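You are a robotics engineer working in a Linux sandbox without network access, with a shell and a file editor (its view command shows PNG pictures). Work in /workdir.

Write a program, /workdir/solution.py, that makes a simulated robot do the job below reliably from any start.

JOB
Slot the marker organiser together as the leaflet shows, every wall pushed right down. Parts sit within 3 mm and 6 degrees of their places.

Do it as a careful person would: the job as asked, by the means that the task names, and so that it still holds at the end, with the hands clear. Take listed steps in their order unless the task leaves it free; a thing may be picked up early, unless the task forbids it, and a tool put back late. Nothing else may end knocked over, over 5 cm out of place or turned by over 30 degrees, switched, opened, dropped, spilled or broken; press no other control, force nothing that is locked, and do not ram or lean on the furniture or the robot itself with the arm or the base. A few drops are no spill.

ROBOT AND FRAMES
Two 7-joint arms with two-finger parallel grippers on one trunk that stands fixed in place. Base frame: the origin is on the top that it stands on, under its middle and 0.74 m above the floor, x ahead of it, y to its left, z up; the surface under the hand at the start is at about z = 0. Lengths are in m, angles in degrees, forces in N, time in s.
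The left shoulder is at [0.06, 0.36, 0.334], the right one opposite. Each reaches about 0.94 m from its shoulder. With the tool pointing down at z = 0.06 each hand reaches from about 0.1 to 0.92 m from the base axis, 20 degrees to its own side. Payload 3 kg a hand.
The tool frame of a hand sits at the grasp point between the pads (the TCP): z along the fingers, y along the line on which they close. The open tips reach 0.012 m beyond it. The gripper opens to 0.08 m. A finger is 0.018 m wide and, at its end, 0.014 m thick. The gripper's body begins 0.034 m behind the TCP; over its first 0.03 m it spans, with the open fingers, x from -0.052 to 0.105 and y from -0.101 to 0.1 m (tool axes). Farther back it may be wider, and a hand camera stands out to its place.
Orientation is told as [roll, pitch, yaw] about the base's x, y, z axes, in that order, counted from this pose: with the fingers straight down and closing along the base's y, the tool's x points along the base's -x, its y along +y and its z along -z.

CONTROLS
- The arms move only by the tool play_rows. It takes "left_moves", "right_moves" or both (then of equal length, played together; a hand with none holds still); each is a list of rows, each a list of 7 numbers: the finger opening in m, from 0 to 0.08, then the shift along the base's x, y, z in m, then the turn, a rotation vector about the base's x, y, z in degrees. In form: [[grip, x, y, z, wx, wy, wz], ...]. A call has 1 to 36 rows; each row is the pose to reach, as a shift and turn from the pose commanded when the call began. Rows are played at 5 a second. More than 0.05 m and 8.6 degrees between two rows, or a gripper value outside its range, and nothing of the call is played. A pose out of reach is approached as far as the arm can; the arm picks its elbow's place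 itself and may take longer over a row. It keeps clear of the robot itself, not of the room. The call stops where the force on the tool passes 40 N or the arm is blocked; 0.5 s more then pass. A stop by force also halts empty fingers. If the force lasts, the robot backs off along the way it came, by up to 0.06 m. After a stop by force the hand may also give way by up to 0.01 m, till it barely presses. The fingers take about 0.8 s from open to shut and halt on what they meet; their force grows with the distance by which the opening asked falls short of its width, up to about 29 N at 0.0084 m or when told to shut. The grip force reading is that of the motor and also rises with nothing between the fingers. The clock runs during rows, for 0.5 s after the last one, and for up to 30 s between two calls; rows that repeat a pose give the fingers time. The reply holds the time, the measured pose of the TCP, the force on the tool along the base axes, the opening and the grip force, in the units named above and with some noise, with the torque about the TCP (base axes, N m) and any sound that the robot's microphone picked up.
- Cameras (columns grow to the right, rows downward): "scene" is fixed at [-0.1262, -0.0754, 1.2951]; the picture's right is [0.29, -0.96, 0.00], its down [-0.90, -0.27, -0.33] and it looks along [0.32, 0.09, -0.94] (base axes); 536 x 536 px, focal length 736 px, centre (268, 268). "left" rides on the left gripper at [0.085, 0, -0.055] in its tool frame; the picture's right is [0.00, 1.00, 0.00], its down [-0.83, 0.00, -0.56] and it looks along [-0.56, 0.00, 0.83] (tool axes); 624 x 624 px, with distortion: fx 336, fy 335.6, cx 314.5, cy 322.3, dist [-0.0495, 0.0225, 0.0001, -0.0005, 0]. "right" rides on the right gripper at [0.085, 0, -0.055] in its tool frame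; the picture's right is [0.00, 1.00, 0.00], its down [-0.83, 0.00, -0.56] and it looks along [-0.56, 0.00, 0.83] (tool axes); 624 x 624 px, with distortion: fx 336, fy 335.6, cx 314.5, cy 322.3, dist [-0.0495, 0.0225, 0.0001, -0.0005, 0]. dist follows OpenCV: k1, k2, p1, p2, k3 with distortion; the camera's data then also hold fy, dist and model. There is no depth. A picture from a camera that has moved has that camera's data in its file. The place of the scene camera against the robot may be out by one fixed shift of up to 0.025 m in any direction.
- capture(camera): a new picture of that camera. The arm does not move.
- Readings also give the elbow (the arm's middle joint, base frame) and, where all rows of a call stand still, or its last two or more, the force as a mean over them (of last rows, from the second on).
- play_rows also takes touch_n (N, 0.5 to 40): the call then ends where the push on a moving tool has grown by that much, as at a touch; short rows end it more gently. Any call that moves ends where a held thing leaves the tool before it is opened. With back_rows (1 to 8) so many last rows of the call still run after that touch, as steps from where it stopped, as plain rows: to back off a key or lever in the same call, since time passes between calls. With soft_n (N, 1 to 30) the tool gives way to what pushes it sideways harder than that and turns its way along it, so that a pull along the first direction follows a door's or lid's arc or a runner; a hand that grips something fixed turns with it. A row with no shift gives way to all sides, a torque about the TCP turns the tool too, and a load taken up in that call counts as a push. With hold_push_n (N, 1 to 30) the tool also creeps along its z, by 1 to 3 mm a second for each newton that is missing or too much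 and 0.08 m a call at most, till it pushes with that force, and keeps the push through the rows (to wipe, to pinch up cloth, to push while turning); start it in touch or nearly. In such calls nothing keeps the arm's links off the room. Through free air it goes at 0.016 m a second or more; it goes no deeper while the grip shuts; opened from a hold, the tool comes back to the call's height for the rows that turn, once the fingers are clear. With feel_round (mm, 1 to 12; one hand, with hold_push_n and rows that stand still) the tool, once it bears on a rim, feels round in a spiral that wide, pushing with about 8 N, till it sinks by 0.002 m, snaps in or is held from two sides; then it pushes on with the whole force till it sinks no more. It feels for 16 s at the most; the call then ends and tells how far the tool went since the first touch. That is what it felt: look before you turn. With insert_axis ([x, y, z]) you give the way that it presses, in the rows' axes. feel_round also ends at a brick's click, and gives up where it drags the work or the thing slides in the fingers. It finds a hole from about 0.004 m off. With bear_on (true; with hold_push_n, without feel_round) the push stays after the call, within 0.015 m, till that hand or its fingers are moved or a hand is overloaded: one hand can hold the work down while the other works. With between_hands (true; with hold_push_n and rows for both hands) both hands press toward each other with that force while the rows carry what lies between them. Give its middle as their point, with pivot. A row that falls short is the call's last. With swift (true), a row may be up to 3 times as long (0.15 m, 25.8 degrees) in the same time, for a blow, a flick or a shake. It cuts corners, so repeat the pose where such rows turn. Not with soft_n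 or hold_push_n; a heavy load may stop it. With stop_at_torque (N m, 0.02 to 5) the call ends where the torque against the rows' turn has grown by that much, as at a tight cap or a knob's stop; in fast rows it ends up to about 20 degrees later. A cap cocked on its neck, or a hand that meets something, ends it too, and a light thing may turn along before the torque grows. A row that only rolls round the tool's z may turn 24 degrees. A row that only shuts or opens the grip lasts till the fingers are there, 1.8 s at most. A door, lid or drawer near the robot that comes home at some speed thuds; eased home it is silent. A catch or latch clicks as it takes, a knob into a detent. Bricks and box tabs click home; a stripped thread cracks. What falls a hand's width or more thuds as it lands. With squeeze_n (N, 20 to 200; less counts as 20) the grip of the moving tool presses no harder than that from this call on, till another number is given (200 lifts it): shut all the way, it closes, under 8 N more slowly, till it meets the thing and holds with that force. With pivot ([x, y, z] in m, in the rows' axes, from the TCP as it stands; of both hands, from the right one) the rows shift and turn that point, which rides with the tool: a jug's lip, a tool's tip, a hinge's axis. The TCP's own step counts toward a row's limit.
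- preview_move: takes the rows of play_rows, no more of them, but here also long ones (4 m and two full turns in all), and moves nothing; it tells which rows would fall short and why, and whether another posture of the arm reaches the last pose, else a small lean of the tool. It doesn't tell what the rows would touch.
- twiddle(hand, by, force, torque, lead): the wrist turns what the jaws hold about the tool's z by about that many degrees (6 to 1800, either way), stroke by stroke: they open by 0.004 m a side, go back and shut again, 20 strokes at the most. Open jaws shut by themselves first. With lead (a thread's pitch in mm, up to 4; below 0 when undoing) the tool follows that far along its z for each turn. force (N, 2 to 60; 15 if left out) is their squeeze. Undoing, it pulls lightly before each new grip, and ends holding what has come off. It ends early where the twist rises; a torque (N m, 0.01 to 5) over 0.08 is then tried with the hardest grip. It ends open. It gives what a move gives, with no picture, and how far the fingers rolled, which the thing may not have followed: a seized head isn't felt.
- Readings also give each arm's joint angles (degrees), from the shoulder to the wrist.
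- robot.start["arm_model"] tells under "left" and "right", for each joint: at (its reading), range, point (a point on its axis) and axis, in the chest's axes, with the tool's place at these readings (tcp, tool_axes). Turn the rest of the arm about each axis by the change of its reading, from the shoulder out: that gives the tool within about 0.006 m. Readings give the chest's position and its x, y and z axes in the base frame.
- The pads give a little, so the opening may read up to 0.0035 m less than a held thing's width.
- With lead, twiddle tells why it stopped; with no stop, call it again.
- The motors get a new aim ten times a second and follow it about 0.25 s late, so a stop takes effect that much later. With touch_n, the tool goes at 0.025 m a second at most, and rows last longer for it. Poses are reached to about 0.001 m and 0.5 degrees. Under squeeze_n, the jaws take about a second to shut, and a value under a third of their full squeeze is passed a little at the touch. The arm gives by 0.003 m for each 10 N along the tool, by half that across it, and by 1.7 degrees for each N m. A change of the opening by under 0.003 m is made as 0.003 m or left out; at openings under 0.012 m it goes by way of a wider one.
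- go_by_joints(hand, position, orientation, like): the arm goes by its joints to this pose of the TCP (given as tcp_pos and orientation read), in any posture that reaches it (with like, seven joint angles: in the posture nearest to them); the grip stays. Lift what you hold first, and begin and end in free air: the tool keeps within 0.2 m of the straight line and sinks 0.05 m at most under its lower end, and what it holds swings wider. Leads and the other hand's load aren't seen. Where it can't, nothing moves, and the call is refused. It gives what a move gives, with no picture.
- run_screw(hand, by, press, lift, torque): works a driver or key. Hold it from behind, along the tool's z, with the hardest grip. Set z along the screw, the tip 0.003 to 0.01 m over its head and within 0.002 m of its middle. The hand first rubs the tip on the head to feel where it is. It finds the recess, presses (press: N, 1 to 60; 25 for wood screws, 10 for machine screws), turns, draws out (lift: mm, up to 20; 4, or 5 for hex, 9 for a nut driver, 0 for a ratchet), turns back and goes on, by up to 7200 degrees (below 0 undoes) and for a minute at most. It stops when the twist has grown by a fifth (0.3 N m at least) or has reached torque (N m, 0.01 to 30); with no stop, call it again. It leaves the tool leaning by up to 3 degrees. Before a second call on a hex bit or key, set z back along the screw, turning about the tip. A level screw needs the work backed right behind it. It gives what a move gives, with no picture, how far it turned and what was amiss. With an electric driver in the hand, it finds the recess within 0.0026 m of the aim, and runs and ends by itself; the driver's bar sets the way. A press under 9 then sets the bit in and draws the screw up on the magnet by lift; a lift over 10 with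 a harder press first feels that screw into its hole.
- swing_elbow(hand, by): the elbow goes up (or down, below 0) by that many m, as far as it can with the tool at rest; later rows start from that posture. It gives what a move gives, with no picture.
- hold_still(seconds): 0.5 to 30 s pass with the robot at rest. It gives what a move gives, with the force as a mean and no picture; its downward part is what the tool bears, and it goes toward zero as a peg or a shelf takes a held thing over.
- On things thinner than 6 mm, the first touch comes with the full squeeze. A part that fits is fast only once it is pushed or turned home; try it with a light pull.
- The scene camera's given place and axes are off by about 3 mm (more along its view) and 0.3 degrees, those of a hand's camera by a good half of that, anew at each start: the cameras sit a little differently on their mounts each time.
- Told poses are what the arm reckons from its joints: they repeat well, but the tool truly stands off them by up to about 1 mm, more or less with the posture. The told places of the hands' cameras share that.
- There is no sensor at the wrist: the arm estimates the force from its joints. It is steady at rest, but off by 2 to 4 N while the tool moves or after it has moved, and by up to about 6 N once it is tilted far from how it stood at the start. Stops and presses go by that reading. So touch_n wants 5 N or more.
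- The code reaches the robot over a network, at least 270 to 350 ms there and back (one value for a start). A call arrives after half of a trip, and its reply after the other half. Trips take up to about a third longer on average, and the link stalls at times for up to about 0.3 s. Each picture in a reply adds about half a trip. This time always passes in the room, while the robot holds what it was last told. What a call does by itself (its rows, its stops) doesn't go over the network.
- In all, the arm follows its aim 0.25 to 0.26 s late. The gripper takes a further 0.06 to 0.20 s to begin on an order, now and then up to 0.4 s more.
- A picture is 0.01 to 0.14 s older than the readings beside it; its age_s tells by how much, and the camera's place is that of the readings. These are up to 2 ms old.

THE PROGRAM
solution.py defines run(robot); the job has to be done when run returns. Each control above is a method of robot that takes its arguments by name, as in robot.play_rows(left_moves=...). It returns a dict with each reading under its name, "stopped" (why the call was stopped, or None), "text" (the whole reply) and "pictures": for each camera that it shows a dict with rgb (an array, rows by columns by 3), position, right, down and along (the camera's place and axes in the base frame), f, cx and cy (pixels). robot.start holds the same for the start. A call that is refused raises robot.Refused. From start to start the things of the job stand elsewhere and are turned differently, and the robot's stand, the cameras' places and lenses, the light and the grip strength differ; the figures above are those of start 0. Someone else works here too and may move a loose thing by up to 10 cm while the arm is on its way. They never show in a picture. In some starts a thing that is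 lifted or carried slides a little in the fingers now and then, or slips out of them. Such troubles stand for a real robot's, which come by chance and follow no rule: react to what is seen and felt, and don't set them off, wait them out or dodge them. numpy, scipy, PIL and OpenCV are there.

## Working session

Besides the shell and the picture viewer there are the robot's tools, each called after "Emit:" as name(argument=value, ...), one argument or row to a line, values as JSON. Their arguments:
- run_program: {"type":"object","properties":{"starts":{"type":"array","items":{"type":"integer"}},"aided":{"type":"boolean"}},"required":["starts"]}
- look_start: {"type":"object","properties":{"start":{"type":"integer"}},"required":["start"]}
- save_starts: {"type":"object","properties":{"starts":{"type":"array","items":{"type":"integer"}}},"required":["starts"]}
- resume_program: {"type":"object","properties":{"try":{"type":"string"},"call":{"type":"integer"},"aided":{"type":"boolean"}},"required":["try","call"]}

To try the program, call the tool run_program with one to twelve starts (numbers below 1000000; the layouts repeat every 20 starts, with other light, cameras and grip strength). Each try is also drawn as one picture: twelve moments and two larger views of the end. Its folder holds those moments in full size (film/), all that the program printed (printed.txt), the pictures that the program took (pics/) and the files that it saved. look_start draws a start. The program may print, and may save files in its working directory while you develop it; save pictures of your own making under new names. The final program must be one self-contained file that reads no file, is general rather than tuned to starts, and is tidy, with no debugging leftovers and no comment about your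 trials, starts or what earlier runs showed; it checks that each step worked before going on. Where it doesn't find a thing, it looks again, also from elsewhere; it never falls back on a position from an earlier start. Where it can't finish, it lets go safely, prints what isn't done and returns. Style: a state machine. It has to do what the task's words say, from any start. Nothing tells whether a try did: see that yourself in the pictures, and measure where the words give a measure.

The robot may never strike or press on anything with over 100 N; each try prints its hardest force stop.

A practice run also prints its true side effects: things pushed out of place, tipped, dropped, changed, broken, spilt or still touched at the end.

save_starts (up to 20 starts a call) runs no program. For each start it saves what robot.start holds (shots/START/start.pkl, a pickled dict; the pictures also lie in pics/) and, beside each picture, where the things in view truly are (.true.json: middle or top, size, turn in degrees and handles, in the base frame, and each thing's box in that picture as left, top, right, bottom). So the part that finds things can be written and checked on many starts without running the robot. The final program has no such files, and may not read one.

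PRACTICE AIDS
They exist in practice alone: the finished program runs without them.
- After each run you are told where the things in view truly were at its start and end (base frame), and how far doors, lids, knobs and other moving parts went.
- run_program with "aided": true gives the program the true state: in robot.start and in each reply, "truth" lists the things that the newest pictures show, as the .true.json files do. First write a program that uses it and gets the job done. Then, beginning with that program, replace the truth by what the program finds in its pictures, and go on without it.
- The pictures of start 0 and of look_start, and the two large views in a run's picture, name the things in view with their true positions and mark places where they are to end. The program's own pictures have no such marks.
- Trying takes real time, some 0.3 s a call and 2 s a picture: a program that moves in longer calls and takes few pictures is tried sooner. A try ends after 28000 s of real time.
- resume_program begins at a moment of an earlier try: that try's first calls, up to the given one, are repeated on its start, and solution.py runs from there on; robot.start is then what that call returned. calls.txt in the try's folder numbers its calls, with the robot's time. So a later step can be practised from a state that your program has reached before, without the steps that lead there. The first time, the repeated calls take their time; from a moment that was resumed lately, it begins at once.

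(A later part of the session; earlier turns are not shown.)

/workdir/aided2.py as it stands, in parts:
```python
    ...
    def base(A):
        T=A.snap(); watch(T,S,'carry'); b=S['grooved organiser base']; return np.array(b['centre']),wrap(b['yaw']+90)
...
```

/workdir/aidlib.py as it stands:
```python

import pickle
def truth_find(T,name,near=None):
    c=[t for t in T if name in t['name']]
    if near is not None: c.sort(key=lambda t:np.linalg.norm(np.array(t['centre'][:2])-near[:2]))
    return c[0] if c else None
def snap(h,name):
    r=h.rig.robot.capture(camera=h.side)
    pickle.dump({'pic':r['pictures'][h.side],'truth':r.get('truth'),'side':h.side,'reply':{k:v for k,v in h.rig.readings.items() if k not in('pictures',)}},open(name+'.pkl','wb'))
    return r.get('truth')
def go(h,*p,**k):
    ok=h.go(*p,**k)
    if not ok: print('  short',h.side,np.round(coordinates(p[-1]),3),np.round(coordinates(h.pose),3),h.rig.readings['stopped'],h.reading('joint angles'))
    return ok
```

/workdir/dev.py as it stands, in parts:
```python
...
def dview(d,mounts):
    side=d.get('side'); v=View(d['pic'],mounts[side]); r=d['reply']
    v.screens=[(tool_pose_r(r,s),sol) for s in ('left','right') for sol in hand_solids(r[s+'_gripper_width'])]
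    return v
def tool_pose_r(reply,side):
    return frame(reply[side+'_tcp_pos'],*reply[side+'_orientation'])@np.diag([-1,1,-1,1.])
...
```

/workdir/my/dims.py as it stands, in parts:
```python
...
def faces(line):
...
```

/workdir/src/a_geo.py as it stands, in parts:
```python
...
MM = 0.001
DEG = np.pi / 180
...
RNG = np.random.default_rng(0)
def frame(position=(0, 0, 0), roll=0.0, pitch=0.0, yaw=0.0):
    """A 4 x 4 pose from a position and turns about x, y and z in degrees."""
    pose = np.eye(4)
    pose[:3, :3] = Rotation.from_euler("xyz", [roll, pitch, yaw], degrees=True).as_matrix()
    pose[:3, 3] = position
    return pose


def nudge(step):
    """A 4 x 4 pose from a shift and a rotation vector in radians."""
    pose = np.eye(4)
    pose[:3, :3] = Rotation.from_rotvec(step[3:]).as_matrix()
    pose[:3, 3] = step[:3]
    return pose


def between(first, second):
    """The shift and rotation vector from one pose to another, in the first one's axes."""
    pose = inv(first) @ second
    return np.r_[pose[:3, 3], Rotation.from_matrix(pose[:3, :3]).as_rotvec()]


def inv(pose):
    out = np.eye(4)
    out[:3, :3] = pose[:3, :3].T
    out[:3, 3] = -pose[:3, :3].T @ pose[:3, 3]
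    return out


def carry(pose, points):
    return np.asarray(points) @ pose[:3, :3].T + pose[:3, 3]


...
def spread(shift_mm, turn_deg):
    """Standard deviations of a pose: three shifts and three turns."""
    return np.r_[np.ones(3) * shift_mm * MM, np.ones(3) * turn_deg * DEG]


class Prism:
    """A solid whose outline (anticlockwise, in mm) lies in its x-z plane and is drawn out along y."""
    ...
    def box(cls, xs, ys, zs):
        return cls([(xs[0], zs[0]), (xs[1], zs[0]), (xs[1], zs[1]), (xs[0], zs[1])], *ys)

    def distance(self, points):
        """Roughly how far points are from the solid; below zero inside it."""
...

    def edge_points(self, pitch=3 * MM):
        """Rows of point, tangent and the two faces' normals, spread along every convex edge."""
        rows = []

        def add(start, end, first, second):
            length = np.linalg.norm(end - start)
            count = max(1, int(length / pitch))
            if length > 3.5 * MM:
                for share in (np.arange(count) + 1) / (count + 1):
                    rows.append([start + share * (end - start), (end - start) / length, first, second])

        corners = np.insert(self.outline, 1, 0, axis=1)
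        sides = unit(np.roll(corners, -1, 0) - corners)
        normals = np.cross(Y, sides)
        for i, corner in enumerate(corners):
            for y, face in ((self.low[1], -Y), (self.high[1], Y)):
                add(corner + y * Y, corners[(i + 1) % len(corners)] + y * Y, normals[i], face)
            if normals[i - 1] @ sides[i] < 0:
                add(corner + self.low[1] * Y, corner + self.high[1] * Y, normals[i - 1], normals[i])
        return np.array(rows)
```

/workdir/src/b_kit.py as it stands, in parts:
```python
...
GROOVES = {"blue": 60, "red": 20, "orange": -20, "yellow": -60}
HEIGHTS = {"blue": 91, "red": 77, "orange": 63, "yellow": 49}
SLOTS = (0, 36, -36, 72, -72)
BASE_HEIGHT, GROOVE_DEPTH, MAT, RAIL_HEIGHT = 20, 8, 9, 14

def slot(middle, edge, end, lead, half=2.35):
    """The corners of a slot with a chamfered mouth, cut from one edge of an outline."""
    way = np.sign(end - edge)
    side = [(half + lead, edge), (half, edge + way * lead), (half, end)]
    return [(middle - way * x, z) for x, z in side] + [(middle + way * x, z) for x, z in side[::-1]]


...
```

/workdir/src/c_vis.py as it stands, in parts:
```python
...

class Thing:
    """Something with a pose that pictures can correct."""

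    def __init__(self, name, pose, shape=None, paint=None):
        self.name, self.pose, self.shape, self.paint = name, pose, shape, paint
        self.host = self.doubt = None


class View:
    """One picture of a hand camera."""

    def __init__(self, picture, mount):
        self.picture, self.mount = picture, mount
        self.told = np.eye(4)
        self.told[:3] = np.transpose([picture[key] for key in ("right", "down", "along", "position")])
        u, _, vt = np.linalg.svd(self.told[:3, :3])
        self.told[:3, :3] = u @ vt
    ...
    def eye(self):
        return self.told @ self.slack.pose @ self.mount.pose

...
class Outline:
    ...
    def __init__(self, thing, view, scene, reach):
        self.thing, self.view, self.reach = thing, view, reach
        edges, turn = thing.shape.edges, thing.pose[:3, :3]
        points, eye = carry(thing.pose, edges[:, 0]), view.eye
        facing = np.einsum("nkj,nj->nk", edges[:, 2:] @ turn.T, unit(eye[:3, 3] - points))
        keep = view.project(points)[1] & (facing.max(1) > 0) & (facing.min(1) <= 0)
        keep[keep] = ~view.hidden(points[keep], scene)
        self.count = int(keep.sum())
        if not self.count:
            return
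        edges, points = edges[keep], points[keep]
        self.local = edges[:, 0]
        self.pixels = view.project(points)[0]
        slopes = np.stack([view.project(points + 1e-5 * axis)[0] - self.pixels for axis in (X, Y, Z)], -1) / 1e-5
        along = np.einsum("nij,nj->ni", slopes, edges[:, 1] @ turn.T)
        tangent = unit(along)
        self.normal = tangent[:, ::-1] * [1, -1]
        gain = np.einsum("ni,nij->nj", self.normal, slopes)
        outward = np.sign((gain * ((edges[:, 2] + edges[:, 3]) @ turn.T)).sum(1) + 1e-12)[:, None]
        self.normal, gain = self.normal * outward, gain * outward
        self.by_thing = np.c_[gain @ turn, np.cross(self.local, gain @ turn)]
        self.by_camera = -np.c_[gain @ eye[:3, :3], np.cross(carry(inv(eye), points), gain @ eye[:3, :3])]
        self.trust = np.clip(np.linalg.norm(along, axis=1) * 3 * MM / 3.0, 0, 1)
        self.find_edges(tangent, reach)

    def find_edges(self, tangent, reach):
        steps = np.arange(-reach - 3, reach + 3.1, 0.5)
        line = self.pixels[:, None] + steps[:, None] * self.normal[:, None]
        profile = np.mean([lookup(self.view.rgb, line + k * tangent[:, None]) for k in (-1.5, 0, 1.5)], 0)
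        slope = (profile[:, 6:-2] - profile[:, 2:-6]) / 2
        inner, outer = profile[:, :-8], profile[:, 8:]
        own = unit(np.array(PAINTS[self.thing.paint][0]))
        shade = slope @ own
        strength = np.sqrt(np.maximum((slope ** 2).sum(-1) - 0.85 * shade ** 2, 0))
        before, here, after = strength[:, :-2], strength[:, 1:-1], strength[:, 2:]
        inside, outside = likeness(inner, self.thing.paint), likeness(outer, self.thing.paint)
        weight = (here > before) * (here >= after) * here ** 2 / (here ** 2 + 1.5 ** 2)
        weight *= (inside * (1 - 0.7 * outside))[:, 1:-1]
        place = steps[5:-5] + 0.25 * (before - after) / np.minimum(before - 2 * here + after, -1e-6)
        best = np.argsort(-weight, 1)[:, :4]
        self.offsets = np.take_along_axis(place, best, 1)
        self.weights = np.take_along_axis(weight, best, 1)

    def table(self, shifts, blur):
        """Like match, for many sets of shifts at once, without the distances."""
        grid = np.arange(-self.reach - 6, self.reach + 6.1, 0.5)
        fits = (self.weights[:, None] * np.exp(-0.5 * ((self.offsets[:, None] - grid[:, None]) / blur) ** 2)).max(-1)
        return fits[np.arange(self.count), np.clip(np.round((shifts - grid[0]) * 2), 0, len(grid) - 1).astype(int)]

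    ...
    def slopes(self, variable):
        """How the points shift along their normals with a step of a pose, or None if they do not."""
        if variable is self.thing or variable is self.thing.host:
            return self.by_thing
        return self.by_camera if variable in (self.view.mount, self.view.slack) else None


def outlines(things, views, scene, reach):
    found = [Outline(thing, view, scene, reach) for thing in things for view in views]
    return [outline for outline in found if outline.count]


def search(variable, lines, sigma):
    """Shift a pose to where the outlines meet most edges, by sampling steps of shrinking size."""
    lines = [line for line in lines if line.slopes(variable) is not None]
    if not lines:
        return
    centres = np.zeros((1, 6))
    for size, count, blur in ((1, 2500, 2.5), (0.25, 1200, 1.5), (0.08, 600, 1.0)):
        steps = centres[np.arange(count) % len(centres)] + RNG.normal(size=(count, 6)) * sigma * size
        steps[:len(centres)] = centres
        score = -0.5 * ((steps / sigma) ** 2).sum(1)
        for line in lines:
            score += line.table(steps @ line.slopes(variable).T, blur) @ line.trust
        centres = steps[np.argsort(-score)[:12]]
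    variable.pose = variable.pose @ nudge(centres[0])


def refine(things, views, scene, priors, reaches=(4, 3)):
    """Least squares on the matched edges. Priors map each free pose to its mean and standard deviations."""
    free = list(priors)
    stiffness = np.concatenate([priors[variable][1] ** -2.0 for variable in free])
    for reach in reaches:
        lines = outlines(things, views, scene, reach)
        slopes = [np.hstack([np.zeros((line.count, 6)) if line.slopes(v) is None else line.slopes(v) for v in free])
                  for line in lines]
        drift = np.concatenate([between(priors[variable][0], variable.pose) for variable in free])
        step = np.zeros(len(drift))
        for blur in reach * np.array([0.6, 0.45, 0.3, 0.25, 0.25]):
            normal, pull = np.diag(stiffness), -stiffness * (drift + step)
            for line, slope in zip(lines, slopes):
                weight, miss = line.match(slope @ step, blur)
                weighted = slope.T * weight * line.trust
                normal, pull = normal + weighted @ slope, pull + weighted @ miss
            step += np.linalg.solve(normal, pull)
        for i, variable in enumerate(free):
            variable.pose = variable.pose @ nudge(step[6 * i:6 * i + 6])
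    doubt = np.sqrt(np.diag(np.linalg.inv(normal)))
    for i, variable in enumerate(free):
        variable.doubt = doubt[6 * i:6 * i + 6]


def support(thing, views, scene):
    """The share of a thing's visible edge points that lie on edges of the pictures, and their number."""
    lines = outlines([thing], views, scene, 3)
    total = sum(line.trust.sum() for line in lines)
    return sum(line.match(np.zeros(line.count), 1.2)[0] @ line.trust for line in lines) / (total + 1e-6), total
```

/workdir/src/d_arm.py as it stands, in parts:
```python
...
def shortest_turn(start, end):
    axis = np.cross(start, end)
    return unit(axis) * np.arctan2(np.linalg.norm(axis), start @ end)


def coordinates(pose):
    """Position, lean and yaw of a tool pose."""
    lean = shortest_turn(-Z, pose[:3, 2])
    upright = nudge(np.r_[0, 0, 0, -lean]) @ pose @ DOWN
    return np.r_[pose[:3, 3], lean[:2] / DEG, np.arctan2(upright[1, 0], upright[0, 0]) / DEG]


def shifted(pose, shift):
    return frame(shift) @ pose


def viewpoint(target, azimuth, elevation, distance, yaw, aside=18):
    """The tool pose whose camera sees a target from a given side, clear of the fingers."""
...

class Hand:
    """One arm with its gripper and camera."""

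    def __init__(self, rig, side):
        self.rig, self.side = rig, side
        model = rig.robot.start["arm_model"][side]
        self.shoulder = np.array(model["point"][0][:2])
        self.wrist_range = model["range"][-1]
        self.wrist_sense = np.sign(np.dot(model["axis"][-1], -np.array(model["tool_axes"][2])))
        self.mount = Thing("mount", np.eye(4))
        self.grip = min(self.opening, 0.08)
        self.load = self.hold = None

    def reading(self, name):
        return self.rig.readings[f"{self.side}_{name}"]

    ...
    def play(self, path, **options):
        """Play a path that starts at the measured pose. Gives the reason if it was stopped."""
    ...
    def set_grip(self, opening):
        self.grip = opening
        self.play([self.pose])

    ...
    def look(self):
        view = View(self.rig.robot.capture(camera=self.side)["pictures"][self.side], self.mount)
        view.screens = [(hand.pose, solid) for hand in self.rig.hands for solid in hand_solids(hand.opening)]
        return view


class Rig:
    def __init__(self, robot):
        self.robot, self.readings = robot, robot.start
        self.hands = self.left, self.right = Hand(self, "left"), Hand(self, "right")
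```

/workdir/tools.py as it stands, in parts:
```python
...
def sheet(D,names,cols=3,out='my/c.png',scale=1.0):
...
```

View /workdir/my/c.png

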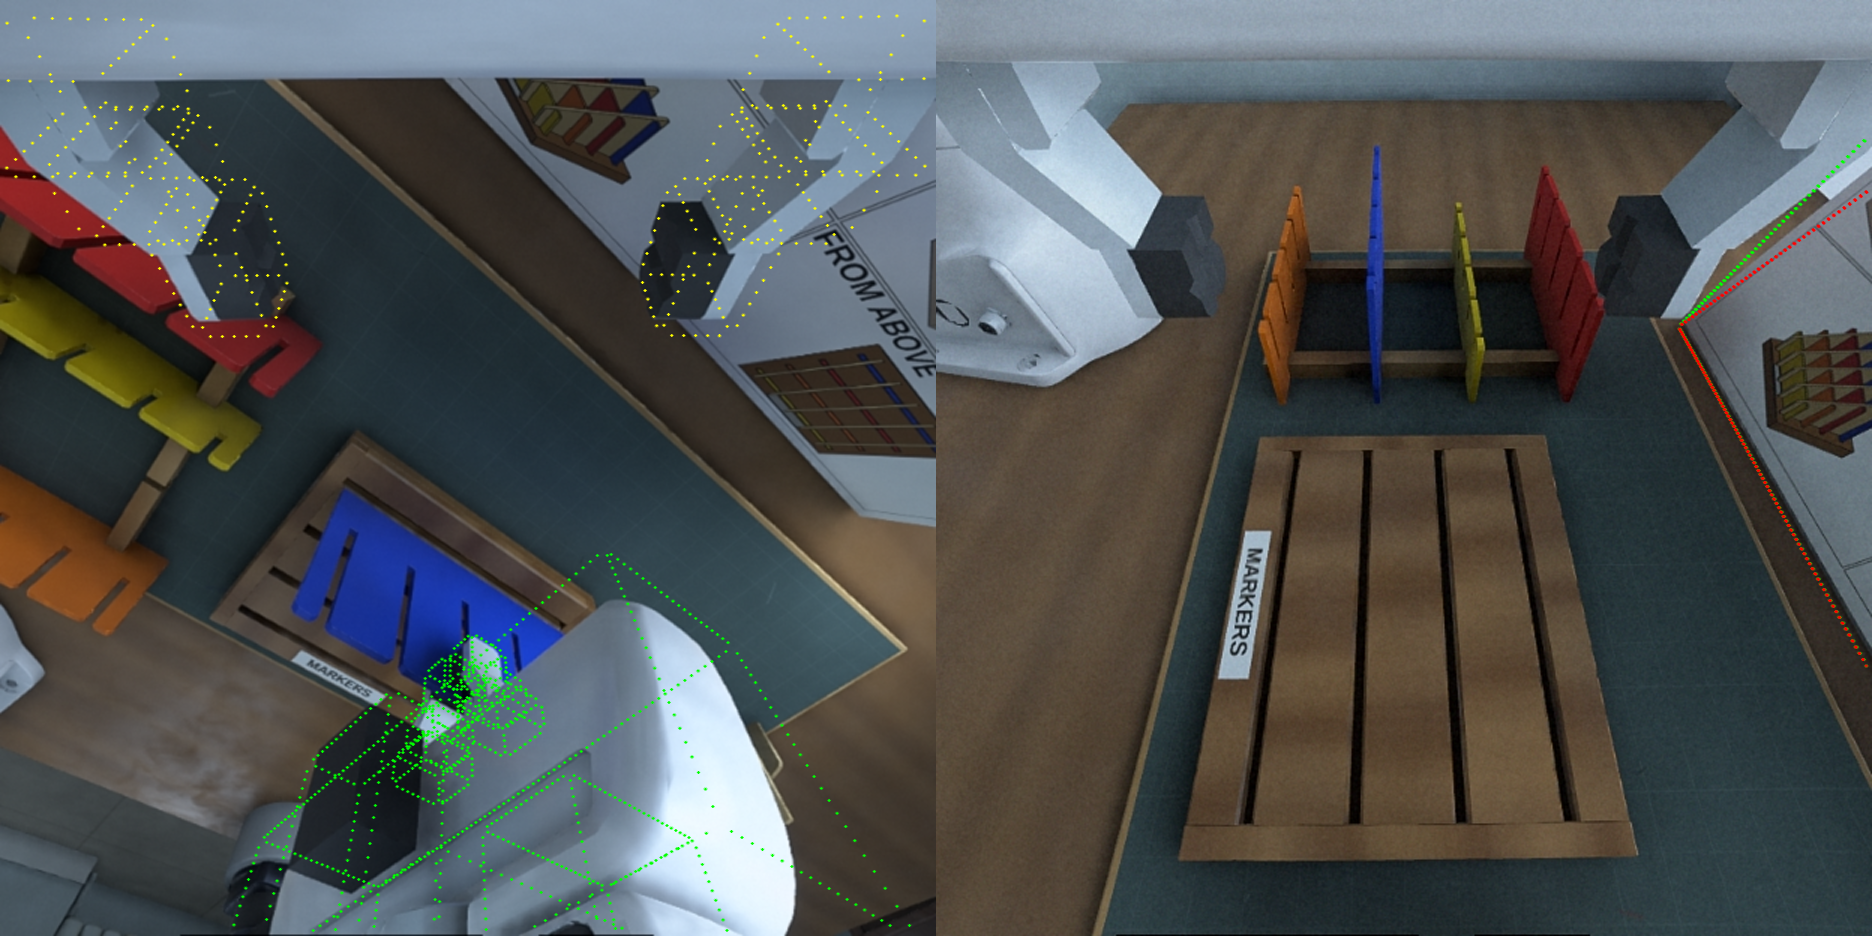

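```bash
cd /workdir; python3 - <<'EOF'
s=open('src/c_vis.py').read()
i=s.index('class Thing:'); j=s.index('class View:')
s=s[:i]+'''class Thing:
    """Something with a pose that pictures can correct. With a host, it rides on that."""

    def __init__(self, name, pose, shape=None, paint=None, host=None):
        self.name, self.local, self.shape, self.paint, self.host = name, pose, shape, paint, host
        self.doubt = None

    @property
    def pose(self):
        return self.local if self.host is None else self.host.pose @ self.local

    def put(self, pose, host=None):
        self.host, self.local = host, pose if host is None else inv(host.pose) @ pose


'''+s[j:]
s=s.replace('''        self.local = edges[:, 0]
''','''        self.points = points
''')
i=s.index('        self.normal, gain = self.normal * outward'); j=s.index('        self.trust')
s=s[:i]+'        self.normal, self.gain = self.normal * outward, gain * outward\n'+s[j:]
i=s.index('        if variable is self.thing or'); j=s.index('def outlines')
s=s[:i]+'''        if variable in (self.thing, self.thing.host):
            pose, sign = variable.pose, 1
        elif variable in (self.view.mount, self.view.slack):
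            pose, sign = self.view.eye, -1
        else:
            return None
        gain = sign * self.gain @ pose[:3, :3]
        return np.c_[gain, np.cross(carry(inv(pose), self.points), gain)]


'''+s[j:]
i=s.index('def search('); j=s.index('def refine(')
s=s[:i]+'''def search(variable, lines, sigma, pivot=(0, 0, 0)):
    """Shift a pose to where the outlines meet most edges, by sampling steps of shrinking size."""
    basis = np.eye(6)
    basis[3:, :3] = np.cross(pivot, np.eye(3))
    basis *= sigma[:, None]
    slopes = [basis @ line.slopes(variable).T for line in lines]
    best = np.zeros((1, 6))
    for size, count, blur in ((1, 2500, 2.5), (0.25, 1200, 1.5), (0.08, 600, 1.0)):
        steps = best[np.arange(count) % len(best)] + RNG.normal(size=(count, 6)) * size
        steps[:len(best)] = best
        score = -0.5 * (steps ** 2).sum(1)
        for line, slope in zip(lines, slopes):
            score += line.table(steps @ slope, blur) @ line.trust
        best = steps[np.argsort(-score)[:12]]
    variable.local = variable.local @ nudge(best[0] @ basis)


'''+s[j:]
s=s.replace('between(priors[variable][0], variable.pose)','between(priors[variable][0], variable.local)')
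s=s.replace('variable.pose = variable.pose @ nudge(step[6','variable.local = variable.local @ nudge(step[6')
s=s.replace('best = np.argsort(-weight, 1)[:, :4]','best = np.argsort(-weight, 1)[:, :3 + reach // 6]')
open('src/c_vis.py','w').write(s)

s=open('src/b_kit.py').read()
i=s.index('def slot(')
s=s[:i]+'''def slot(middle, edge, end):
    """The corners of a slot with a chamfered mouth, cut from one edge of an outline."""
    way = np.sign(end - edge)
    side = [(4.4, edge), (2.4, edge + 2 * way), (2.4, end)]
    return [(middle - way * x, z) for x, z in side] + [(middle + way * x, z) for x, z in side[::-1]]


def long_wall(height):
    top = [corner for x in sorted(SLOTS, reverse=True) for corner in slot(x, height, 29)]
    return Prism([(-84, 0.2), (84, 0.2), (85, 1), (85, height - 1.5), (83.5, height), *top,
                  (-83.5, height), (-85, height - 1.5), (-85, 1)], -2, 2)


def cross_wall():
    """Its tall end is at +x."""
    foot = [corner for x in sorted(GROOVES.values()) for corner in slot(x, 0.2, 21)]
    return Prism([(-73.5, 0.2), *foot, (73.5, 0.2), (75, 1.5), (75, 87), (71, 87),
                  (-73, 37.8), (-75, 35.7), (-75, 1.5)], -2, 2)


def base_plate():
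    """Its label is at -x, and its grooves run along y."""
    return Prism.box((-82, 82), (-96.2, 96.2), (0, BASE_HEIGHT - 0.4))


def label_sheet():
    return Prism.box((-79.6, -66.4), (-35.1, 35.1), (BASE_HEIGHT, BASE_HEIGHT + 0.3))


def finger_solids():
    """Boxes round the finger on the +y side of a shut hand, in its tool frame."""
    return [Prism.box((-9, 9), (0, 14), (-8, 12)), Prism.box((-10, 10), (3, 21), (-16, -8)),
            Prism.box((-11, 11), (7, 27), (-25, -16)), Prism.box((-12, 12), (8, 32), (-34, -25))]


def body_solids():
    """Boxes round a hand's body, connector, camera and wrist, in its tool frame."""
    return [Prism.box((-30, 30), (-101, 101), (-110, -34)), Prism.box((-53, -30), (-95, 95), (-110, -46)),
            Prism.box((30, 106), (-25, 25), (-95, -40)), Prism.box((-55, 55), (-55, 55), (-290, -105))]
'''
open('src/b_kit.py','w').write(s)

s=open('src/a_geo.py').read()
s=s.replace('''    def edge_points(self''','''    def skin(self, pitch):
        """Points all over the bounding box's faces."""
        axes = [np.linspace(a, b, max(2, int(np.ceil((b - a) / pitch)) + 1)) for a, b in zip(self.low, self.high)]
        points = np.stack(np.meshgrid(*axes), -1).reshape(-1, 3)
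        return points[((points == self.low) | (points == self.high)).any(1)]

    def inside(self, pitch, margin=0.0):
        """Points on the mid-plane, at least a margin within the outline."""
        xs, zs = (np.arange(self.low[i] + pitch / 2, self.high[i], pitch) for i in (0, 2))
        points = np.stack(np.meshgrid(xs, [(self.low[1] + self.high[1]) / 2], zs), -1).reshape(-1, 3)
        return points[self.distance(points) < -margin]

    def edge_points(self''')
open('src/a_geo.py','w').write(s)

s=open('src/d_arm.py').read()
s=s.replace('''class Hand:
''','''FINGER, BODY = finger_solids(), body_solids()
FINGER_SKIN = np.vstack([solid.skin(3.5 * MM) for solid in FINGER])
BODY_SKIN = np.vstack([solid.skin(pitch * MM) for solid, pitch in zip(BODY, (7, 9, 9, 20))])


def finger_poses(opening):
    return [frame((0, opening / 2, 0)), frame((0, -opening / 2, 0), yaw=180)]


def hand_solids(pose, opening):
    return [(pose, solid) for solid in BODY] + [(pose @ side, solid) for side in finger_poses(opening)
                                                for solid in FINGER]


def hand_points(opening):
    return np.vstack([BODY_SKIN] + [carry(side, FINGER_SKIN) for side in finger_poses(opening)])


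class Hand:
''')
s=s.replace('view.screens = [(hand.pose, solid) for hand in self.rig.hands for solid in hand_solids(hand.opening)]','view.screens = [solid for hand in self.rig.hands for solid in hand_solids(hand.pose, hand.opening)]')
s=s.replace('''        self.load = self.hold = None
''','')
s=s.replace('''        self.hands = self.left, self.right = Hand(self, "left"), Hand(self, "right")
''','''        self.hands = self.left, self.right = Hand(self, "left"), Hand(self, "right")
        self.left.other, self.right.other = self.right, self.left
''')
s=s.replace('''        self.shoulder = np.array(model["point"][0][:2])
''','''        self.shoulder = np.array(model["point"][0][:2])
        self.outward = np.sign(self.shoulder[1])
        self.other = None
''')
open('src/d_arm.py','w').write(s)
s=open('dev.py').read()
s=s.replace("v.screens=[(tool_pose_r(r,s),sol) for s in ('left','right') for sol in hand_solids(r[s+'_gripper_width'])]","v.screens=[x for s in ('left','right') for x in hand_solids(tool_pose_r(r,s),r[s+'_gripper_width'])]")
open('dev.py','w').write(s)
EOF
cat > src/e_world.py <<'EOF'


# ---------------------------------------------------------------- the bench and what stands on it

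class Wall(Thing):
    """A wall of the kit. Its seat is where it belongs, in the base's frame."""

    def __init__(self, name, shape, paint, seat=None):
        super().__init__(name, None, shape, paint)
        self.seat = seat
        self.is_cross = paint == "birch"
        self.points = np.vstack([shape.edges[:, 0], shape.inside(4 * MM)])

    def height(self, x):
        """The height of the top edge at a place along the wall, slots aside."""
        if not self.is_cross:
            return self.shape.high[2]
        return np.interp(x, [-73 * MM, 71 * MM], [37.8 * MM, 87 * MM])


class Bench:
    """What is known about the board, the base and the walls."""

    def __init__(self):
        self.base = Thing("base", None, base_plate(), "walnut")
        self.label = Thing("label", np.eye(4), label_sheet(), "white", self.base)
        floor = (BASE_HEIGHT - GROOVE_DEPTH) * MM
        self.long_walls = [Wall(name, long_wall(HEIGHTS[name]), name, frame((x * MM, 0, floor), yaw=90))
                           for name, x in GROOVES.items()]
        shape = cross_wall()
        self.cross_walls = [Wall("cross wall", shape, "birch") for _ in SLOTS]
        self.board = self.leaflet = None
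        self.rails = []

    @property
    def walls(self):
        return [wall for wall in self.long_walls + self.cross_walls if wall.local is not None]

    @property
    def built(self):
        return [self.base] + [wall for wall in self.walls if wall.host is self.base]

    @property
    def things(self):
        return ([] if self.base.local is None else [self.base]) + self.walls + self.rails

    def set_board(self, pose, depth, width):
        """The leaflet leans back behind the board; that whole strip is kept clear."""
        self.board = Thing("board", pose, Prism.box((-depth / 2, depth / 2), (-width / 2, width / 2), (-20, MAT)), "mat")
        self.leaflet = Thing("leaflet", pose @ frame((depth / 2 * MM, 0, 0)),
                             Prism([(15, 0), (240, 0), (240, 270), (200, 272), (158, 270)], -450, 450))

    def add_rack(self, walls, gauge):
        """Two rails run square under a row of walls."""
        pose = walls[0].pose
        feet = carry(inv(pose), [wall.pose[:3, 3] for wall in walls]) / MM
        span = (feet[:, 1].min() - 15, feet[:, 1].max() + 15)
        for x in np.median(feet[:, 0]) + np.array([-gauge, gauge]):
            self.rails.append(Thing("rail", pose, Prism.box((x - 6, x + 6), span, (0, RAIL_HEIGHT)), "birch"))

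    def solids(self, *without):
        return [(thing.pose, thing.shape) for thing in self.things + [self.board, self.leaflet]
                if thing is not None and thing not in without]


def clearance(points, solids, enough=0.03):
    """The least distance from points to the table top or any solid, up to a limit."""
    least = min(enough, points[:, 2].min())
    low, high = points.min(0), points.max(0)
    for pose, shape in solids:
        middle = carry(pose, (shape.low + shape.high) / 2)
        reach = np.abs(pose[:3, :3]) @ (shape.high - shape.low) / 2 + enough
        if (middle + reach > low).all() and (middle - reach < high).all():
            close = points[(np.abs(points - middle) < reach).all(1)]
            if len(close):
                least = min(least, shape.distance(carry(inv(pose), close)).min())
    return least
EOF
cat > aid3.py <<'EOF'
def s6(v): return np.r_[v[:3]/MM,v[3:]/DEG].round(2).tolist()
NS=[0]
def look(h,name):
    r=h.rig.robot.capture(camera=h.side)
    pickle.dump({'pic':r['pictures'][h.side],'truth':r.get('truth'),'side':h.side,'reply':{k:v for k,v in h.rig.readings.items() if k not in('pictures',)}},open(name+'.pkl','wb'))
    view=View(r['pictures'][h.side],h.mount); view.screens=[s for hand in h.rig.hands for s in hand_solids(hand.pose,hand.opening)]
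    view.truth=r.get('truth'); return view
def measure(B,H,wall,name):
    own,obs=look(H,name+'_own'),look(H.other,name+'_obs'); views=[own,obs]; scene=B.things
    fixed=B.built+[B.label]
    search(B.base,outlines(fixed,views,scene,14),spread((3,3,.3),(.1,.1,1.5)))
    pri={own.slack:(np.eye(4),spread(.5,.08)),obs.slack:(np.eye(4),spread(1,.15)),B.base:(B.base.local,spread((3,3,.7),(.2,.2,1)))}
    for w in B.built[1:]: pri[w]=(w.local,spread((1,.3,1),(1,.5,.2)))
    refine(fixed,views,scene,pri,(5,))
    pivot=inv(wall.local)[:3,3]
    search(wall,outlines([wall],[obs],scene,24),spread((3,.1,3),(.1,3,.1)),pivot)
    search(wall,outlines([wall],views,scene,8),spread((1,.1,1),(.1,.5,.1)),pivot)
    pri[wall]=(clamp(wall.local),spread((3,.2,3),(.2,3,.2)))
    refine(fixed+[wall],views,scene,pri,(5,3,3))
    return views
def clamp(local):
    n=local[:3,1]; out=nudge(np.r_[0,0,0,shortest_turn(n,Y*np.sign(n[1]))])@local; out[1,3]=0; return out
def insert(B,H,wall,name,hover,view):
    O=H.other
    for k in range(4):
        views=measure(B,H,wall,f'{name}_{k}')
        goal=B.base.pose@frame((0,0,hover))@wall.seat
        err=between(goal,wall.pose)
        print(name,'err',s6(err),'sup',[round(float(support(wall,[v],B.things)[0]),2) for v in views],'doubt',s6(wall.doubt) if k==0 else '')
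        if np.abs(err[:2]).max()<0.25*MM and np.abs(err[3:]).max()<0.25*DEG: break
        H.go(goal@inv(wall.local))
    start=H.pose; goal=B.base.pose@wall.seat@inv(wall.local); log=[]
    n=int(hover/0.004)+3
    for k in range(n):
        H.rig.readings=H.rig.robot.play_rows(**{H.side+'_moves':[[0,0,0,-0.002,0,0,0],[0,0,0,-0.004,0,0,0]]})
        d=(H.pose[:3,3]-goal[:3,3])/MM; cmd=(start[2,3]-goal[2,3])/MM-4*(k+1)
        log.append(f"{d[2]:.1f}:{(d[2]-cmd)/0.3:.0f}")
        if H.rig.readings['stopped'] or d[2]-cmd>7.5: break
    print('   push',' '.join(log),H.reading('force'),H.reading('moment'),s6(between(goal,H.pose)),H.rig.readings.get('sound',''))
    H.play([frame((0,0,min(0.007,(d[2]-cmd)*MM)))@H.pose])
    wall.put(wall.pose,B.base); H.set_grip(0.014); H.go(shifted(H.pose,[0,0,0.07]))
    views=[look(H,name+'_done_own'),look(O,name+'_done_obs')]
    pri={views[0].slack:(np.eye(4),spread(.5,.08)),views[1].slack:(np.eye(4),spread(1,.15)),B.base:(B.base.local,spread((3,3,.7),(.2,.2,1)))}
    search(wall,outlines([wall],views,B.things,12),spread((1,.3,3),(1,1,.2)))
    for w in B.built[1:]: pri[w]=(w.local,spread((1,.3,1),(1,.5,.2)))
    refine(B.built+[B.label],views,B.things,pri,(5,3))
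    t=truth_find(views[1].truth,wall.name,wall.pose[:3,3])
    print('   seated',s6(between(wall.seat,wall.local)),'true',t['foot_top_z'],t['tilt'])
def run(robot):
    rig=Rig(robot); L,R=rig.hands; TP=tool_pose; B=Bench()
    rest={L:TP([0.45,0.42,0.55],-100),R:TP([0.45,-0.42,0.55],100)}
    for h in rig.hands: go(h,shifted(h.pose,[0,0,0.38-h.pose[2,3]]),rest[h])
    for h in (L,R):
        s=h.outward
        if h is L:
            go(h,TP([0.36,0.05,0.36],0,(0,25))); T=look(h,'top').truth
            c=truth_find(T,'base')['centre']; B.base.put(frame((c[0],c[1],0.009)))
            for w in B.long_walls: c=truth_find(T,w.name)['centre']; w.put(frame((c[0],c[1],0.009),yaw=90))
            for w,t in zip(B.cross_walls,sorted([t for t in T if 'cross' in t['name']],key=lambda t:-t['centre'][1])): w.put(frame((*t['centre'][:2],0.009),yaw=t['yaw']))
            B.add_rack(B.long_walls,50); B.add_rack(B.cross_walls,40)
        views=[]; c=B.base.pose[:3,3]+[0,0,0.02]
        for i,(az,el,dist,yaw) in enumerate(((180,75,0.24,0),(-90*s,70,0.24,90*s),(0,65,0.24,-180*s),(90*s,70,0.24,-90*s))):
            go(h,viewpoint(c,az,el,dist,yaw)); views.append(look(h,f'{h.side}_cal{i}'))
        use=[B.base,B.label]+B.long_walls
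        search(h.mount,outlines(use,views,B.things,14),spread((2,2,3),0.2))
        pri={h.mount:(np.eye(4),spread((2,2,4),0.2)),B.base:(B.base.local,spread((3,3,.5),(.2,.2,1)))}
        for w in B.long_walls: pri[w]=(w.local,spread((1,1,.5),(1,.3,.5)))
        for v in views: pri[v.slack]=(np.eye(4),spread(.3,.04))
        refine(use,views,B.things,pri,(5,3,3)); print(h.side,s6(between(np.eye(4),h.mount.local)))
        go(h,TP([0.36,0.25*s,0.36],-100*s),rest[h])
    jobs=[(w,R,dep) for w,dep in zip(B.long_walls,(.012,.012,.004,.004))]+[(w,L,0.010) for w in B.cross_walls]
    for i,(wall,H,dep) in enumerate(jobs):
        name=wall.name[:3]+str(i); O=H.other; w=wall.pose[:3,3]
        if wall.is_cross:
            wall.seat=frame((0,SLOTS[i-4]*MM,0.02)); gx=0.008; grasp=TP((gx,0,wall.height(gx)-dep),0); hover=0.087
            if i==4: go(R,TP([0.36,-0.25,0.36],100),rest[R])
        else:
            for off in (-0.018,-0.054):
                if np.hypot(max(0,w[0]-0.1-0.06),max(0,0.36-w[1]-off-0.032))>0.095: break
            grasp=TP((off,0,wall.height(0)-dep),0); hover=0.014
        for attempt in range(3):
            g=wall.pose@grasp; H.grip=0.018
            go(H,shifted(g,[0,0,0.24-g[2,3]]),shifted(g,[0,0,0.07])); v=look(H,name+'_rack')
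            search(wall,outlines([wall],[v],B.things,12),spread((2,1,.3),(1,.2,.3)))
            refine([wall],[v],B.things,{wall:(wall.local,spread((1,1,.3),(.5,.2,.5)))})
            t=truth_find(v.truth,wall.name,wall.pose[:3,3]); 
            if t['tilt']>5: print('fallen'); return
            g=wall.pose@grasp; g=TP(g[:3,3],coordinates(g)[5]); go(H,g,step=0.02); H.set_grip(0)
            wall.put(wall.pose,H); wall.local=clamp(wall.local)
            up=0.125 if wall.is_cross else 0.105; goal=B.base.pose@frame((0,0,hover))@wall.seat@inv(wall.local)
            go(H,shifted(g,[0,0,up]),shifted(g,[0,0.1 if wall.is_cross else -0.15,up]),shifted(goal,[0,0,g[2,3]+up-goal[2,3]]),goal,step=0.02)
            if H.opening>0.002: break
            print('lost',name); wall.put(g@wall.local)
        c=carry(B.base.pose@wall.seat,(0,0,0.03))
        vp=viewpoint(c+[0,0,0.04],-80,25,0.3,100,25) if wall.is_cross else viewpoint(c,65,35,0.3,-115,25)
        go(O,shifted(vp,[0,0,0.1]),vp)
        insert(B,H,wall,name,hover,vp)
        go(O,shifted(vp,[0,0,0.1]),rest[O]); go(H,shifted(H.pose,[0,0,0.24-H.pose[2,3]]))
    print([s6(between(w.seat,w.local)) for w in B.built[1:]])
EOF
cat src/*.py aidlib.py aid3.py > solution.py
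```

```text
(no output)
```

Emit:
run_program(
  starts=[3],
  aided=true,
)

```text
start 3: the program ran to its end; ended at 454 s after 297 calls; force stops 4, the hardest at 62 N; side effects: none; picture: runs/015_start3/film.png
truly, at the start (base frame, m): yellow long wall middle [0.361, 0.172, 0.034], turned -90.0 degrees; orange long wall middle [0.237, 0.172, 0.041], turned -90.0 degrees; red long wall middle [0.423, 0.172, 0.048], turned -90.0 degrees; blue long wall middle [0.299, 0.172, 0.055], turned -90.0 degrees; sloping cross wall middle [0.315, -0.188, 0.052], turned 0.0 degrees; sloping cross wall middle [0.315, -0.228, 0.052], turned -180.0 degrees; sloping cross wall middle [0.315, -0.268, 0.052], turned 0.0 degrees; sloping cross wall middle [0.315, -0.308, 0.052], turned 0.0 degrees; sloping cross wall middle [0.315, -0.348, 0.052], turned -180.0 degrees; organiser leaflet middle [0.629, 0.069, 0.133], turned -91.0 degrees; organiser work board middle [0.355, -0.05, 0.012], turned -90.0 degrees; grooved organiser base middle [0.315, -0.05, 0.019], turned -90.0 degrees
truly, at the end (base frame, m): yellow long wall middle [0.271, -0.015, 0.05], turned -76.0 degrees; orange long wall middle [0.308, -0.005, 0.053], turned -76.0 degrees; red long wall middle [0.35, 0.005, 0.06], turned -76.0 degrees; blue long wall middle [0.392, 0.015, 0.066], turned -76.0 degrees; sloping cross wall middle [0.349, 0.004, 0.097], turned 14.0 degrees; sloping cross wall middle [0.307, -0.028, 0.104], turned 35.0 degrees; sloping cross wall middle [0.321, 0.0, 0.115], turned 17.0 degrees; sloping cross wall middle [0.228, 0.104, 0.025], turned 22.0 degrees; sloping cross wall middle [0.31, -0.122, 0.052], turned 0.0 degrees; organiser work board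 middle [0.355, -0.05, 0.012], turned -90.0 degrees; grooved organiser base middle [0.326, -0.001, 0.019], turned -76.0 degrees; organiser leaflet middle [0.629, 0.069, 0.133], turned -91.0 degrees
0.055, 0.142] 0
cro5 err [1.99, -1.81, 1.24, -0.2, -0.5, 0.1] sup [0.0, 0.0] doubt [3.0, 0.2, 3.0, 0.2, 3.0, 0.2]
cro5 err [0.09, -0.87, 0.47, -0.2, -0.2, -0.2] sup [0.0, 0.0] doubt 
cro5 err [-0.4, -0.68, 0.2, -0.1, 0.0, -0.1] sup [0.0, 0.0] doubt 
cro5 err [0.1, 0.22, 0.41, 0.1, 0.1, -0.2] sup [0.0, 0.0] doubt 
   push 84.7:4 83.6:14 83.5:27 [-0.4, 0.3, 8.7] [0.17, -0.25, 0.14] [-3.06, -2.4, -83.51, -0.5, -1.9, -0.11] 
   seated [4.36, -1.61, 89.01, 0.4, -1.6, 0.0] true [0.046, 0.149] 6
cro6 err [-0.21, 0.41, -0.43, 0.2, -0.2, -0.1] sup [0.0, 0.0] doubt [3.0, 0.2, 3.0, 0.2, 3.0, 0.2]
cro6 err [-0.11, 0.51, -0.53, 0.2, -0.2, -0.1] sup [0.0, 0.0] doubt 
cro6 err [-0.69, -0.88, 0.67, -0.2, 0.5, -0.1] sup [0.0, 0.0] doubt 
cro6 err [-0.1, 0.32, 0.59, -0.3, -0.1, -0.1] sup [0.0, 0.0] doubt 
   push 82.9:3 79.0:3 74.1:-0 70.4:1 68.6:8 66.1:13 61.5:11 57.6:12 57.3:24 57.0:36 [-0.8, 3.3, 25.6] [0.34, -0.19, 0.23] [-2.2, -1.5, -57.0, -0.2, -0.7, -0.7] 
   seated [2.48, -0.97, 56.91, 0.1, -0.7, 0.5] true [0.071, 0.19] 14
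  short left [0.323 0.022 0.172 0.    0.1   0.   ] [ 0.323  0.021  0.176 -0.001 -0.6   -0.1  ] None [-60.4, 11.8, 110.4, 150.0, -20.0, 35.5, 66.7]
cro7 err [0.79, -1.21, 3.7, 0.0, -0.7, 0.1] sup [0.0, 0.0] doubt [3.0, 0.2, 3.0, 0.2, 3.0, 0.2]
cro7 err [0.39, 0.38, -0.76, 0.2, -0.4, 0.1] sup [0.0, 0.0] doubt 
cro7 err [-0.19, 1.03, -0.76, 0.1, 0.3, -0.2] sup [0.0, 0.0] doubt 
cro7 err [-0.9, 0.55, -1.09, 0.1, 0.1, 0.3] sup [0.0, 0.0] doubt 
   push 84.4:6 82.2:12 80.3:19 81.5:37 [-1.6, 3.3, 10.0] [0.39, -0.35, 0.3] [-3.26, -2.5, -81.51, -0.91, -1.79, -0.81] 
   seated [3.67, -2.06, 85.74, 0.6, -1.2, 0.41] true [0.084, 0.154] 124
cro8 err [0.2, 0.04, 0.49, -0.0, -0.1, -0.3] sup [0.0, 0.0] doubt [3.0, 0.2, 3.0, 0.2, 3.0, 0.2]
cro8 err [0.2, -0.03, 0.39, 0.0, -0.1, 0.2] sup [0.0, 0.0] doubt 
   push 82.5:-3 79.0:-1 75.0:-1 70.9:-2 66.3:-4 63.1:-1 59.1:-1 54.7:-2 50.7:-2 46.6:-3 42.9:-2 38.6:-3 34.4:-3 30.9:-2 26.8:-2 22.6:-3 18.9:-2 14.8:-2 11.0:-1 6.5:-3 2.8:-2 -1.3:-2 -4.0:2 -8.4:1 [3.2, -3.0, 2.7] [0.72, 0.11, -0.05] [-0.3, -0.0, 8.4, -0.2, 0.0, -0.2] 
   seated [-0.1, 0.38, -8.9, 0.2, 0.0, 0.1] true [0.009, 0.096] 0
[[0.54, -0.6, -0.17, -0.0, -0.1, -0.0], [0.17, -0.52, -0.36, 0.1, 0.2, -0.1], [0.6, -0.14, 4.67, -0.0, 0.1, 0.2], [-0.2, 0.28, 7.3, 0.1, -0.0, -0.0], [0.29, -0.3, 26.06, 0.0, -0.3, 0.0], [4.36, -1.61, 89.01, 0.4, -1.6, 0.0], [2.48, -0.97, 56.91, 0.1, -0.7, 0.5], [3.67, -2.06, 85.74, 0.6, -1.2, 0.41], [-0.1, 0.38, -8.9, 0.2, 0.0, 0.1]]
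```

```bash
cd /workdir; head -42 runs/015_start3/printed.txt | cut -c1-260; python3 -c "
from tools import *
sheet('runs/015_start3',['red1_0_obs','ora2_0_obs','ora2_done_obs','yel3_0_obs','cro4_0_obs','cro4_done_obs'],cols=3,scale=0.85)"
```

```text
left [0.0, 0.0, 0.0, 0.0, 0.0, 0.0]
right [0.0, 0.0, 0.0, 0.0, 0.0, 0.0]
blu0 err [0.7, 0.94, -0.4, 0.1, -0.0, 0.0] sup [0.0, 0.0] doubt [3.0, 0.2, 3.0, 0.2, 3.0, 0.2]
blu0 err [-0.4, -0.39, 0.3, 0.1, -0.0, -0.1] sup [0.0, 0.0] doubt 
blu0 err [-0.3, -0.39, 0.3, 0.1, -0.0, -0.1] sup [0.0, 0.0] doubt 
blu0 err [0.17, 0.2, 0.27, -0.4, 0.1, 0.5] sup [0.0, 0.0] doubt 
   push 8.9:-0 5.8:3 3.2:7 -0.1:10 -0.1:23 0.1:37 [-2.6, -6.0, 28.7] [0.14, 0.35, 0.01] [-0.6, -1.9, -0.1, 0.0, -0.1, -0.0] 
   seated [0.54, -0.6, -0.17, -0.0, -0.1, -0.0] true [0.021, 0.112] 0
red1 err [-0.41, 0.05, -0.03, 0.1, 0.1, -0.2] sup [0.0, 0.0] doubt [3.0, 0.2, 3.0, 0.2, 3.0, 0.2]
red1 err [-0.41, 0.05, -0.03, 0.1, 0.1, -0.2] sup [0.0, 0.0] doubt 
red1 err [1.23, -0.24, 0.46, 0.0, -0.2, 0.2] sup [0.0, 0.0] doubt 
red1 err [-0.07, 0.26, 0.16, 0.0, -0.2, 0.2] sup [0.0, 0.0] doubt 
   push 9.7:-1 5.8:-1 2.4:1 -0.1:6 -0.1:20 0.1:34 [-2.4, -8.0, 34.9] [-0.03, 0.44, 0.1] [-0.4, -1.7, -0.1, -0.0, 0.2, 0.1] 
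   seated [0.17, -0.52, -0.36, 0.1, 0.2, -0.1] true [0.021, 0.098] 0
ora2 err [-0.0, 0.07, 0.3, 0.1, 0.0, 0.2] sup [0.0, 0.0] doubt [3.0, 0.2, 3.0, 0.2, 3.0, 0.2]
   push 10.2:-0 6.6:1 3.9:5 0.0:6 -0.3:18 -1.8:26 [-0.5, -0.8, 1.9] [-0.1, 0.08, -0.03] [-0.8, -0.6, 1.8, -0.1, 0.0, -0.3] 
   seated [0.6, -0.14, 4.67, -0.0, 0.1, 0.2] true [0.021, 0.085] 0
yel3 err [-0.1, 0.03, 0.7, -0.0, 0.0, -0.2] sup [0.0, 0.0] doubt [3.0, 0.2, 3.0, 0.2, 3.0, 0.2]
   push 10.6:-0 6.4:-1 3.8:4 2.1:11 1.4:22 [-0.8, -1.6, 1.9] [-0.28, 0.31, 0.04] [0.2, 0.3, -1.4, -0.3, -0.1, -0.0] 
   seated [-0.2, 0.28, 7.3, 0.1, -0.0, -0.0] true [0.022, 0.078] 3
cro4 err [0.0, -0.8, 0.4, 0.0, 0.0, 0.0] sup [0.0, 0.0] doubt [3.0, 0.2, 3.0, 0.2, 3.0, 0.2]
cro4 err [0.1, 0.3, 0.5, 0.0, 0.0, 0.0] sup [0.0, 0.0] doubt 
cro4 err [0.2, 0.09, -1.1, 0.0, 0.0, 0.1] sup [0.0, 0.0] doubt 
   push 82.3:1 79.3:5 75.4:5 71.9:7 68.0:7 63.9:7 59.8:6 55.9:7 51.7:6 47.9:7 44.0:7 38.6:2 34.8:3 30.4:2 26.6:2 25.9:13 26.0:27 [-1.7, 5.3, 23.0] [0.32, 0.31, 0.1] [0.0, -0.3, -26.0, 0.0, -0.2, 0.0] 
   seated [0.29, -0.3, 26.06, 0.0, -0.3, 0.0] true [0.055, 0.142] 0
cro5 err [1.99, -1.81, 1.24, -0.2, -0.5, 0.1] sup [0.0, 0.0] doubt [3.0, 0.2, 3.0, 0.2, 3.0, 0.2]
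cro5 err [0.09, -0.87, 0.47, -0.2, -0.2, -0.2] sup [0.0, 0.0] doubt 
cro5 err [-0.4, -0.68, 0.2, -0.1, 0.0, -0.1] sup [0.0, 0.0] doubt 
cro5 err [0.1, 0.22, 0.41, 0.1, 0.1, -0.2] sup [0.0, 0.0] doubt 
   push 84.7:4 83.6:14 83.5:27 [-0.4, 0.3, 8.7] [0.17, -0.25, 0.14] [-3.06, -2.4, -83.51, -0.5, -1.9, -0.11] 
   seated [4.36, -1.61, 89.01, 0.4, -1.6, 0.0] true [0.046, 0.149] 6
cro6 err [-0.21, 0.41, -0.43, 0.2, -0.2, -0.1] sup [0.0, 0.0] doubt [3.0, 0.2, 3.0, 0.2, 3.0, 0.2]
cro6 err [-0.11, 0.51, -0.53, 0.2, -0.2, -0.1] sup [0.0, 0.0] doubt 
cro6 err [-0.69, -0.88, 0.67, -0.2, 0.5, -0.1] sup [0.0, 0.0] doubt 
cro6 err [-0.1, 0.32, 0.59, -0.3, -0.1, -0.1] sup [0.0, 0.0] doubt 
   push 82.9:3 79.0:3 74.1:-0 70.4:1 68.6:8 66.1:13 61.5:11 57.6:12 57.3:24 57.0:36 [-0.8, 3.3, 25.6] [0.34, -0.19, 0.23] [-2.2, -1.5, -57.0, -0.2, -0.7, -0.7] 
   seated [2.48, -0.97, 56.91, 0.1, -0.7, 0.5] true [0.071, 0.19] 14
  short left [0.323 0.022 0.172 0.    0.1   0.   ] [ 0.323  0.021  0.176 -0.001 -0.6   -0.1  ] None [-60.4, 11.8, 110.4, 150.0, -20.0, 35.5, 66.7]
cro7 err [0.79, -1.21, 3.7, 0.0, -0.7, 0.1] sup [0.0, 0.0] doubt [3.0, 0.2, 3.0, 0.2, 3.0, 0.2]
cro7 err [0.39, 0.38, -0.76, 0.2, -0.4, 0.1] sup [0.0, 0.0] doubt 
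cro7 err [-0.19, 1.03, -0.76, 0.1, 0.3, -0.2] sup [0.0, 0.0] doubt 
cro7 err [-0.9, 0.55, -1.09, 0.1, 0.1, 0.3] sup [0.0, 0.0] doubt 
```

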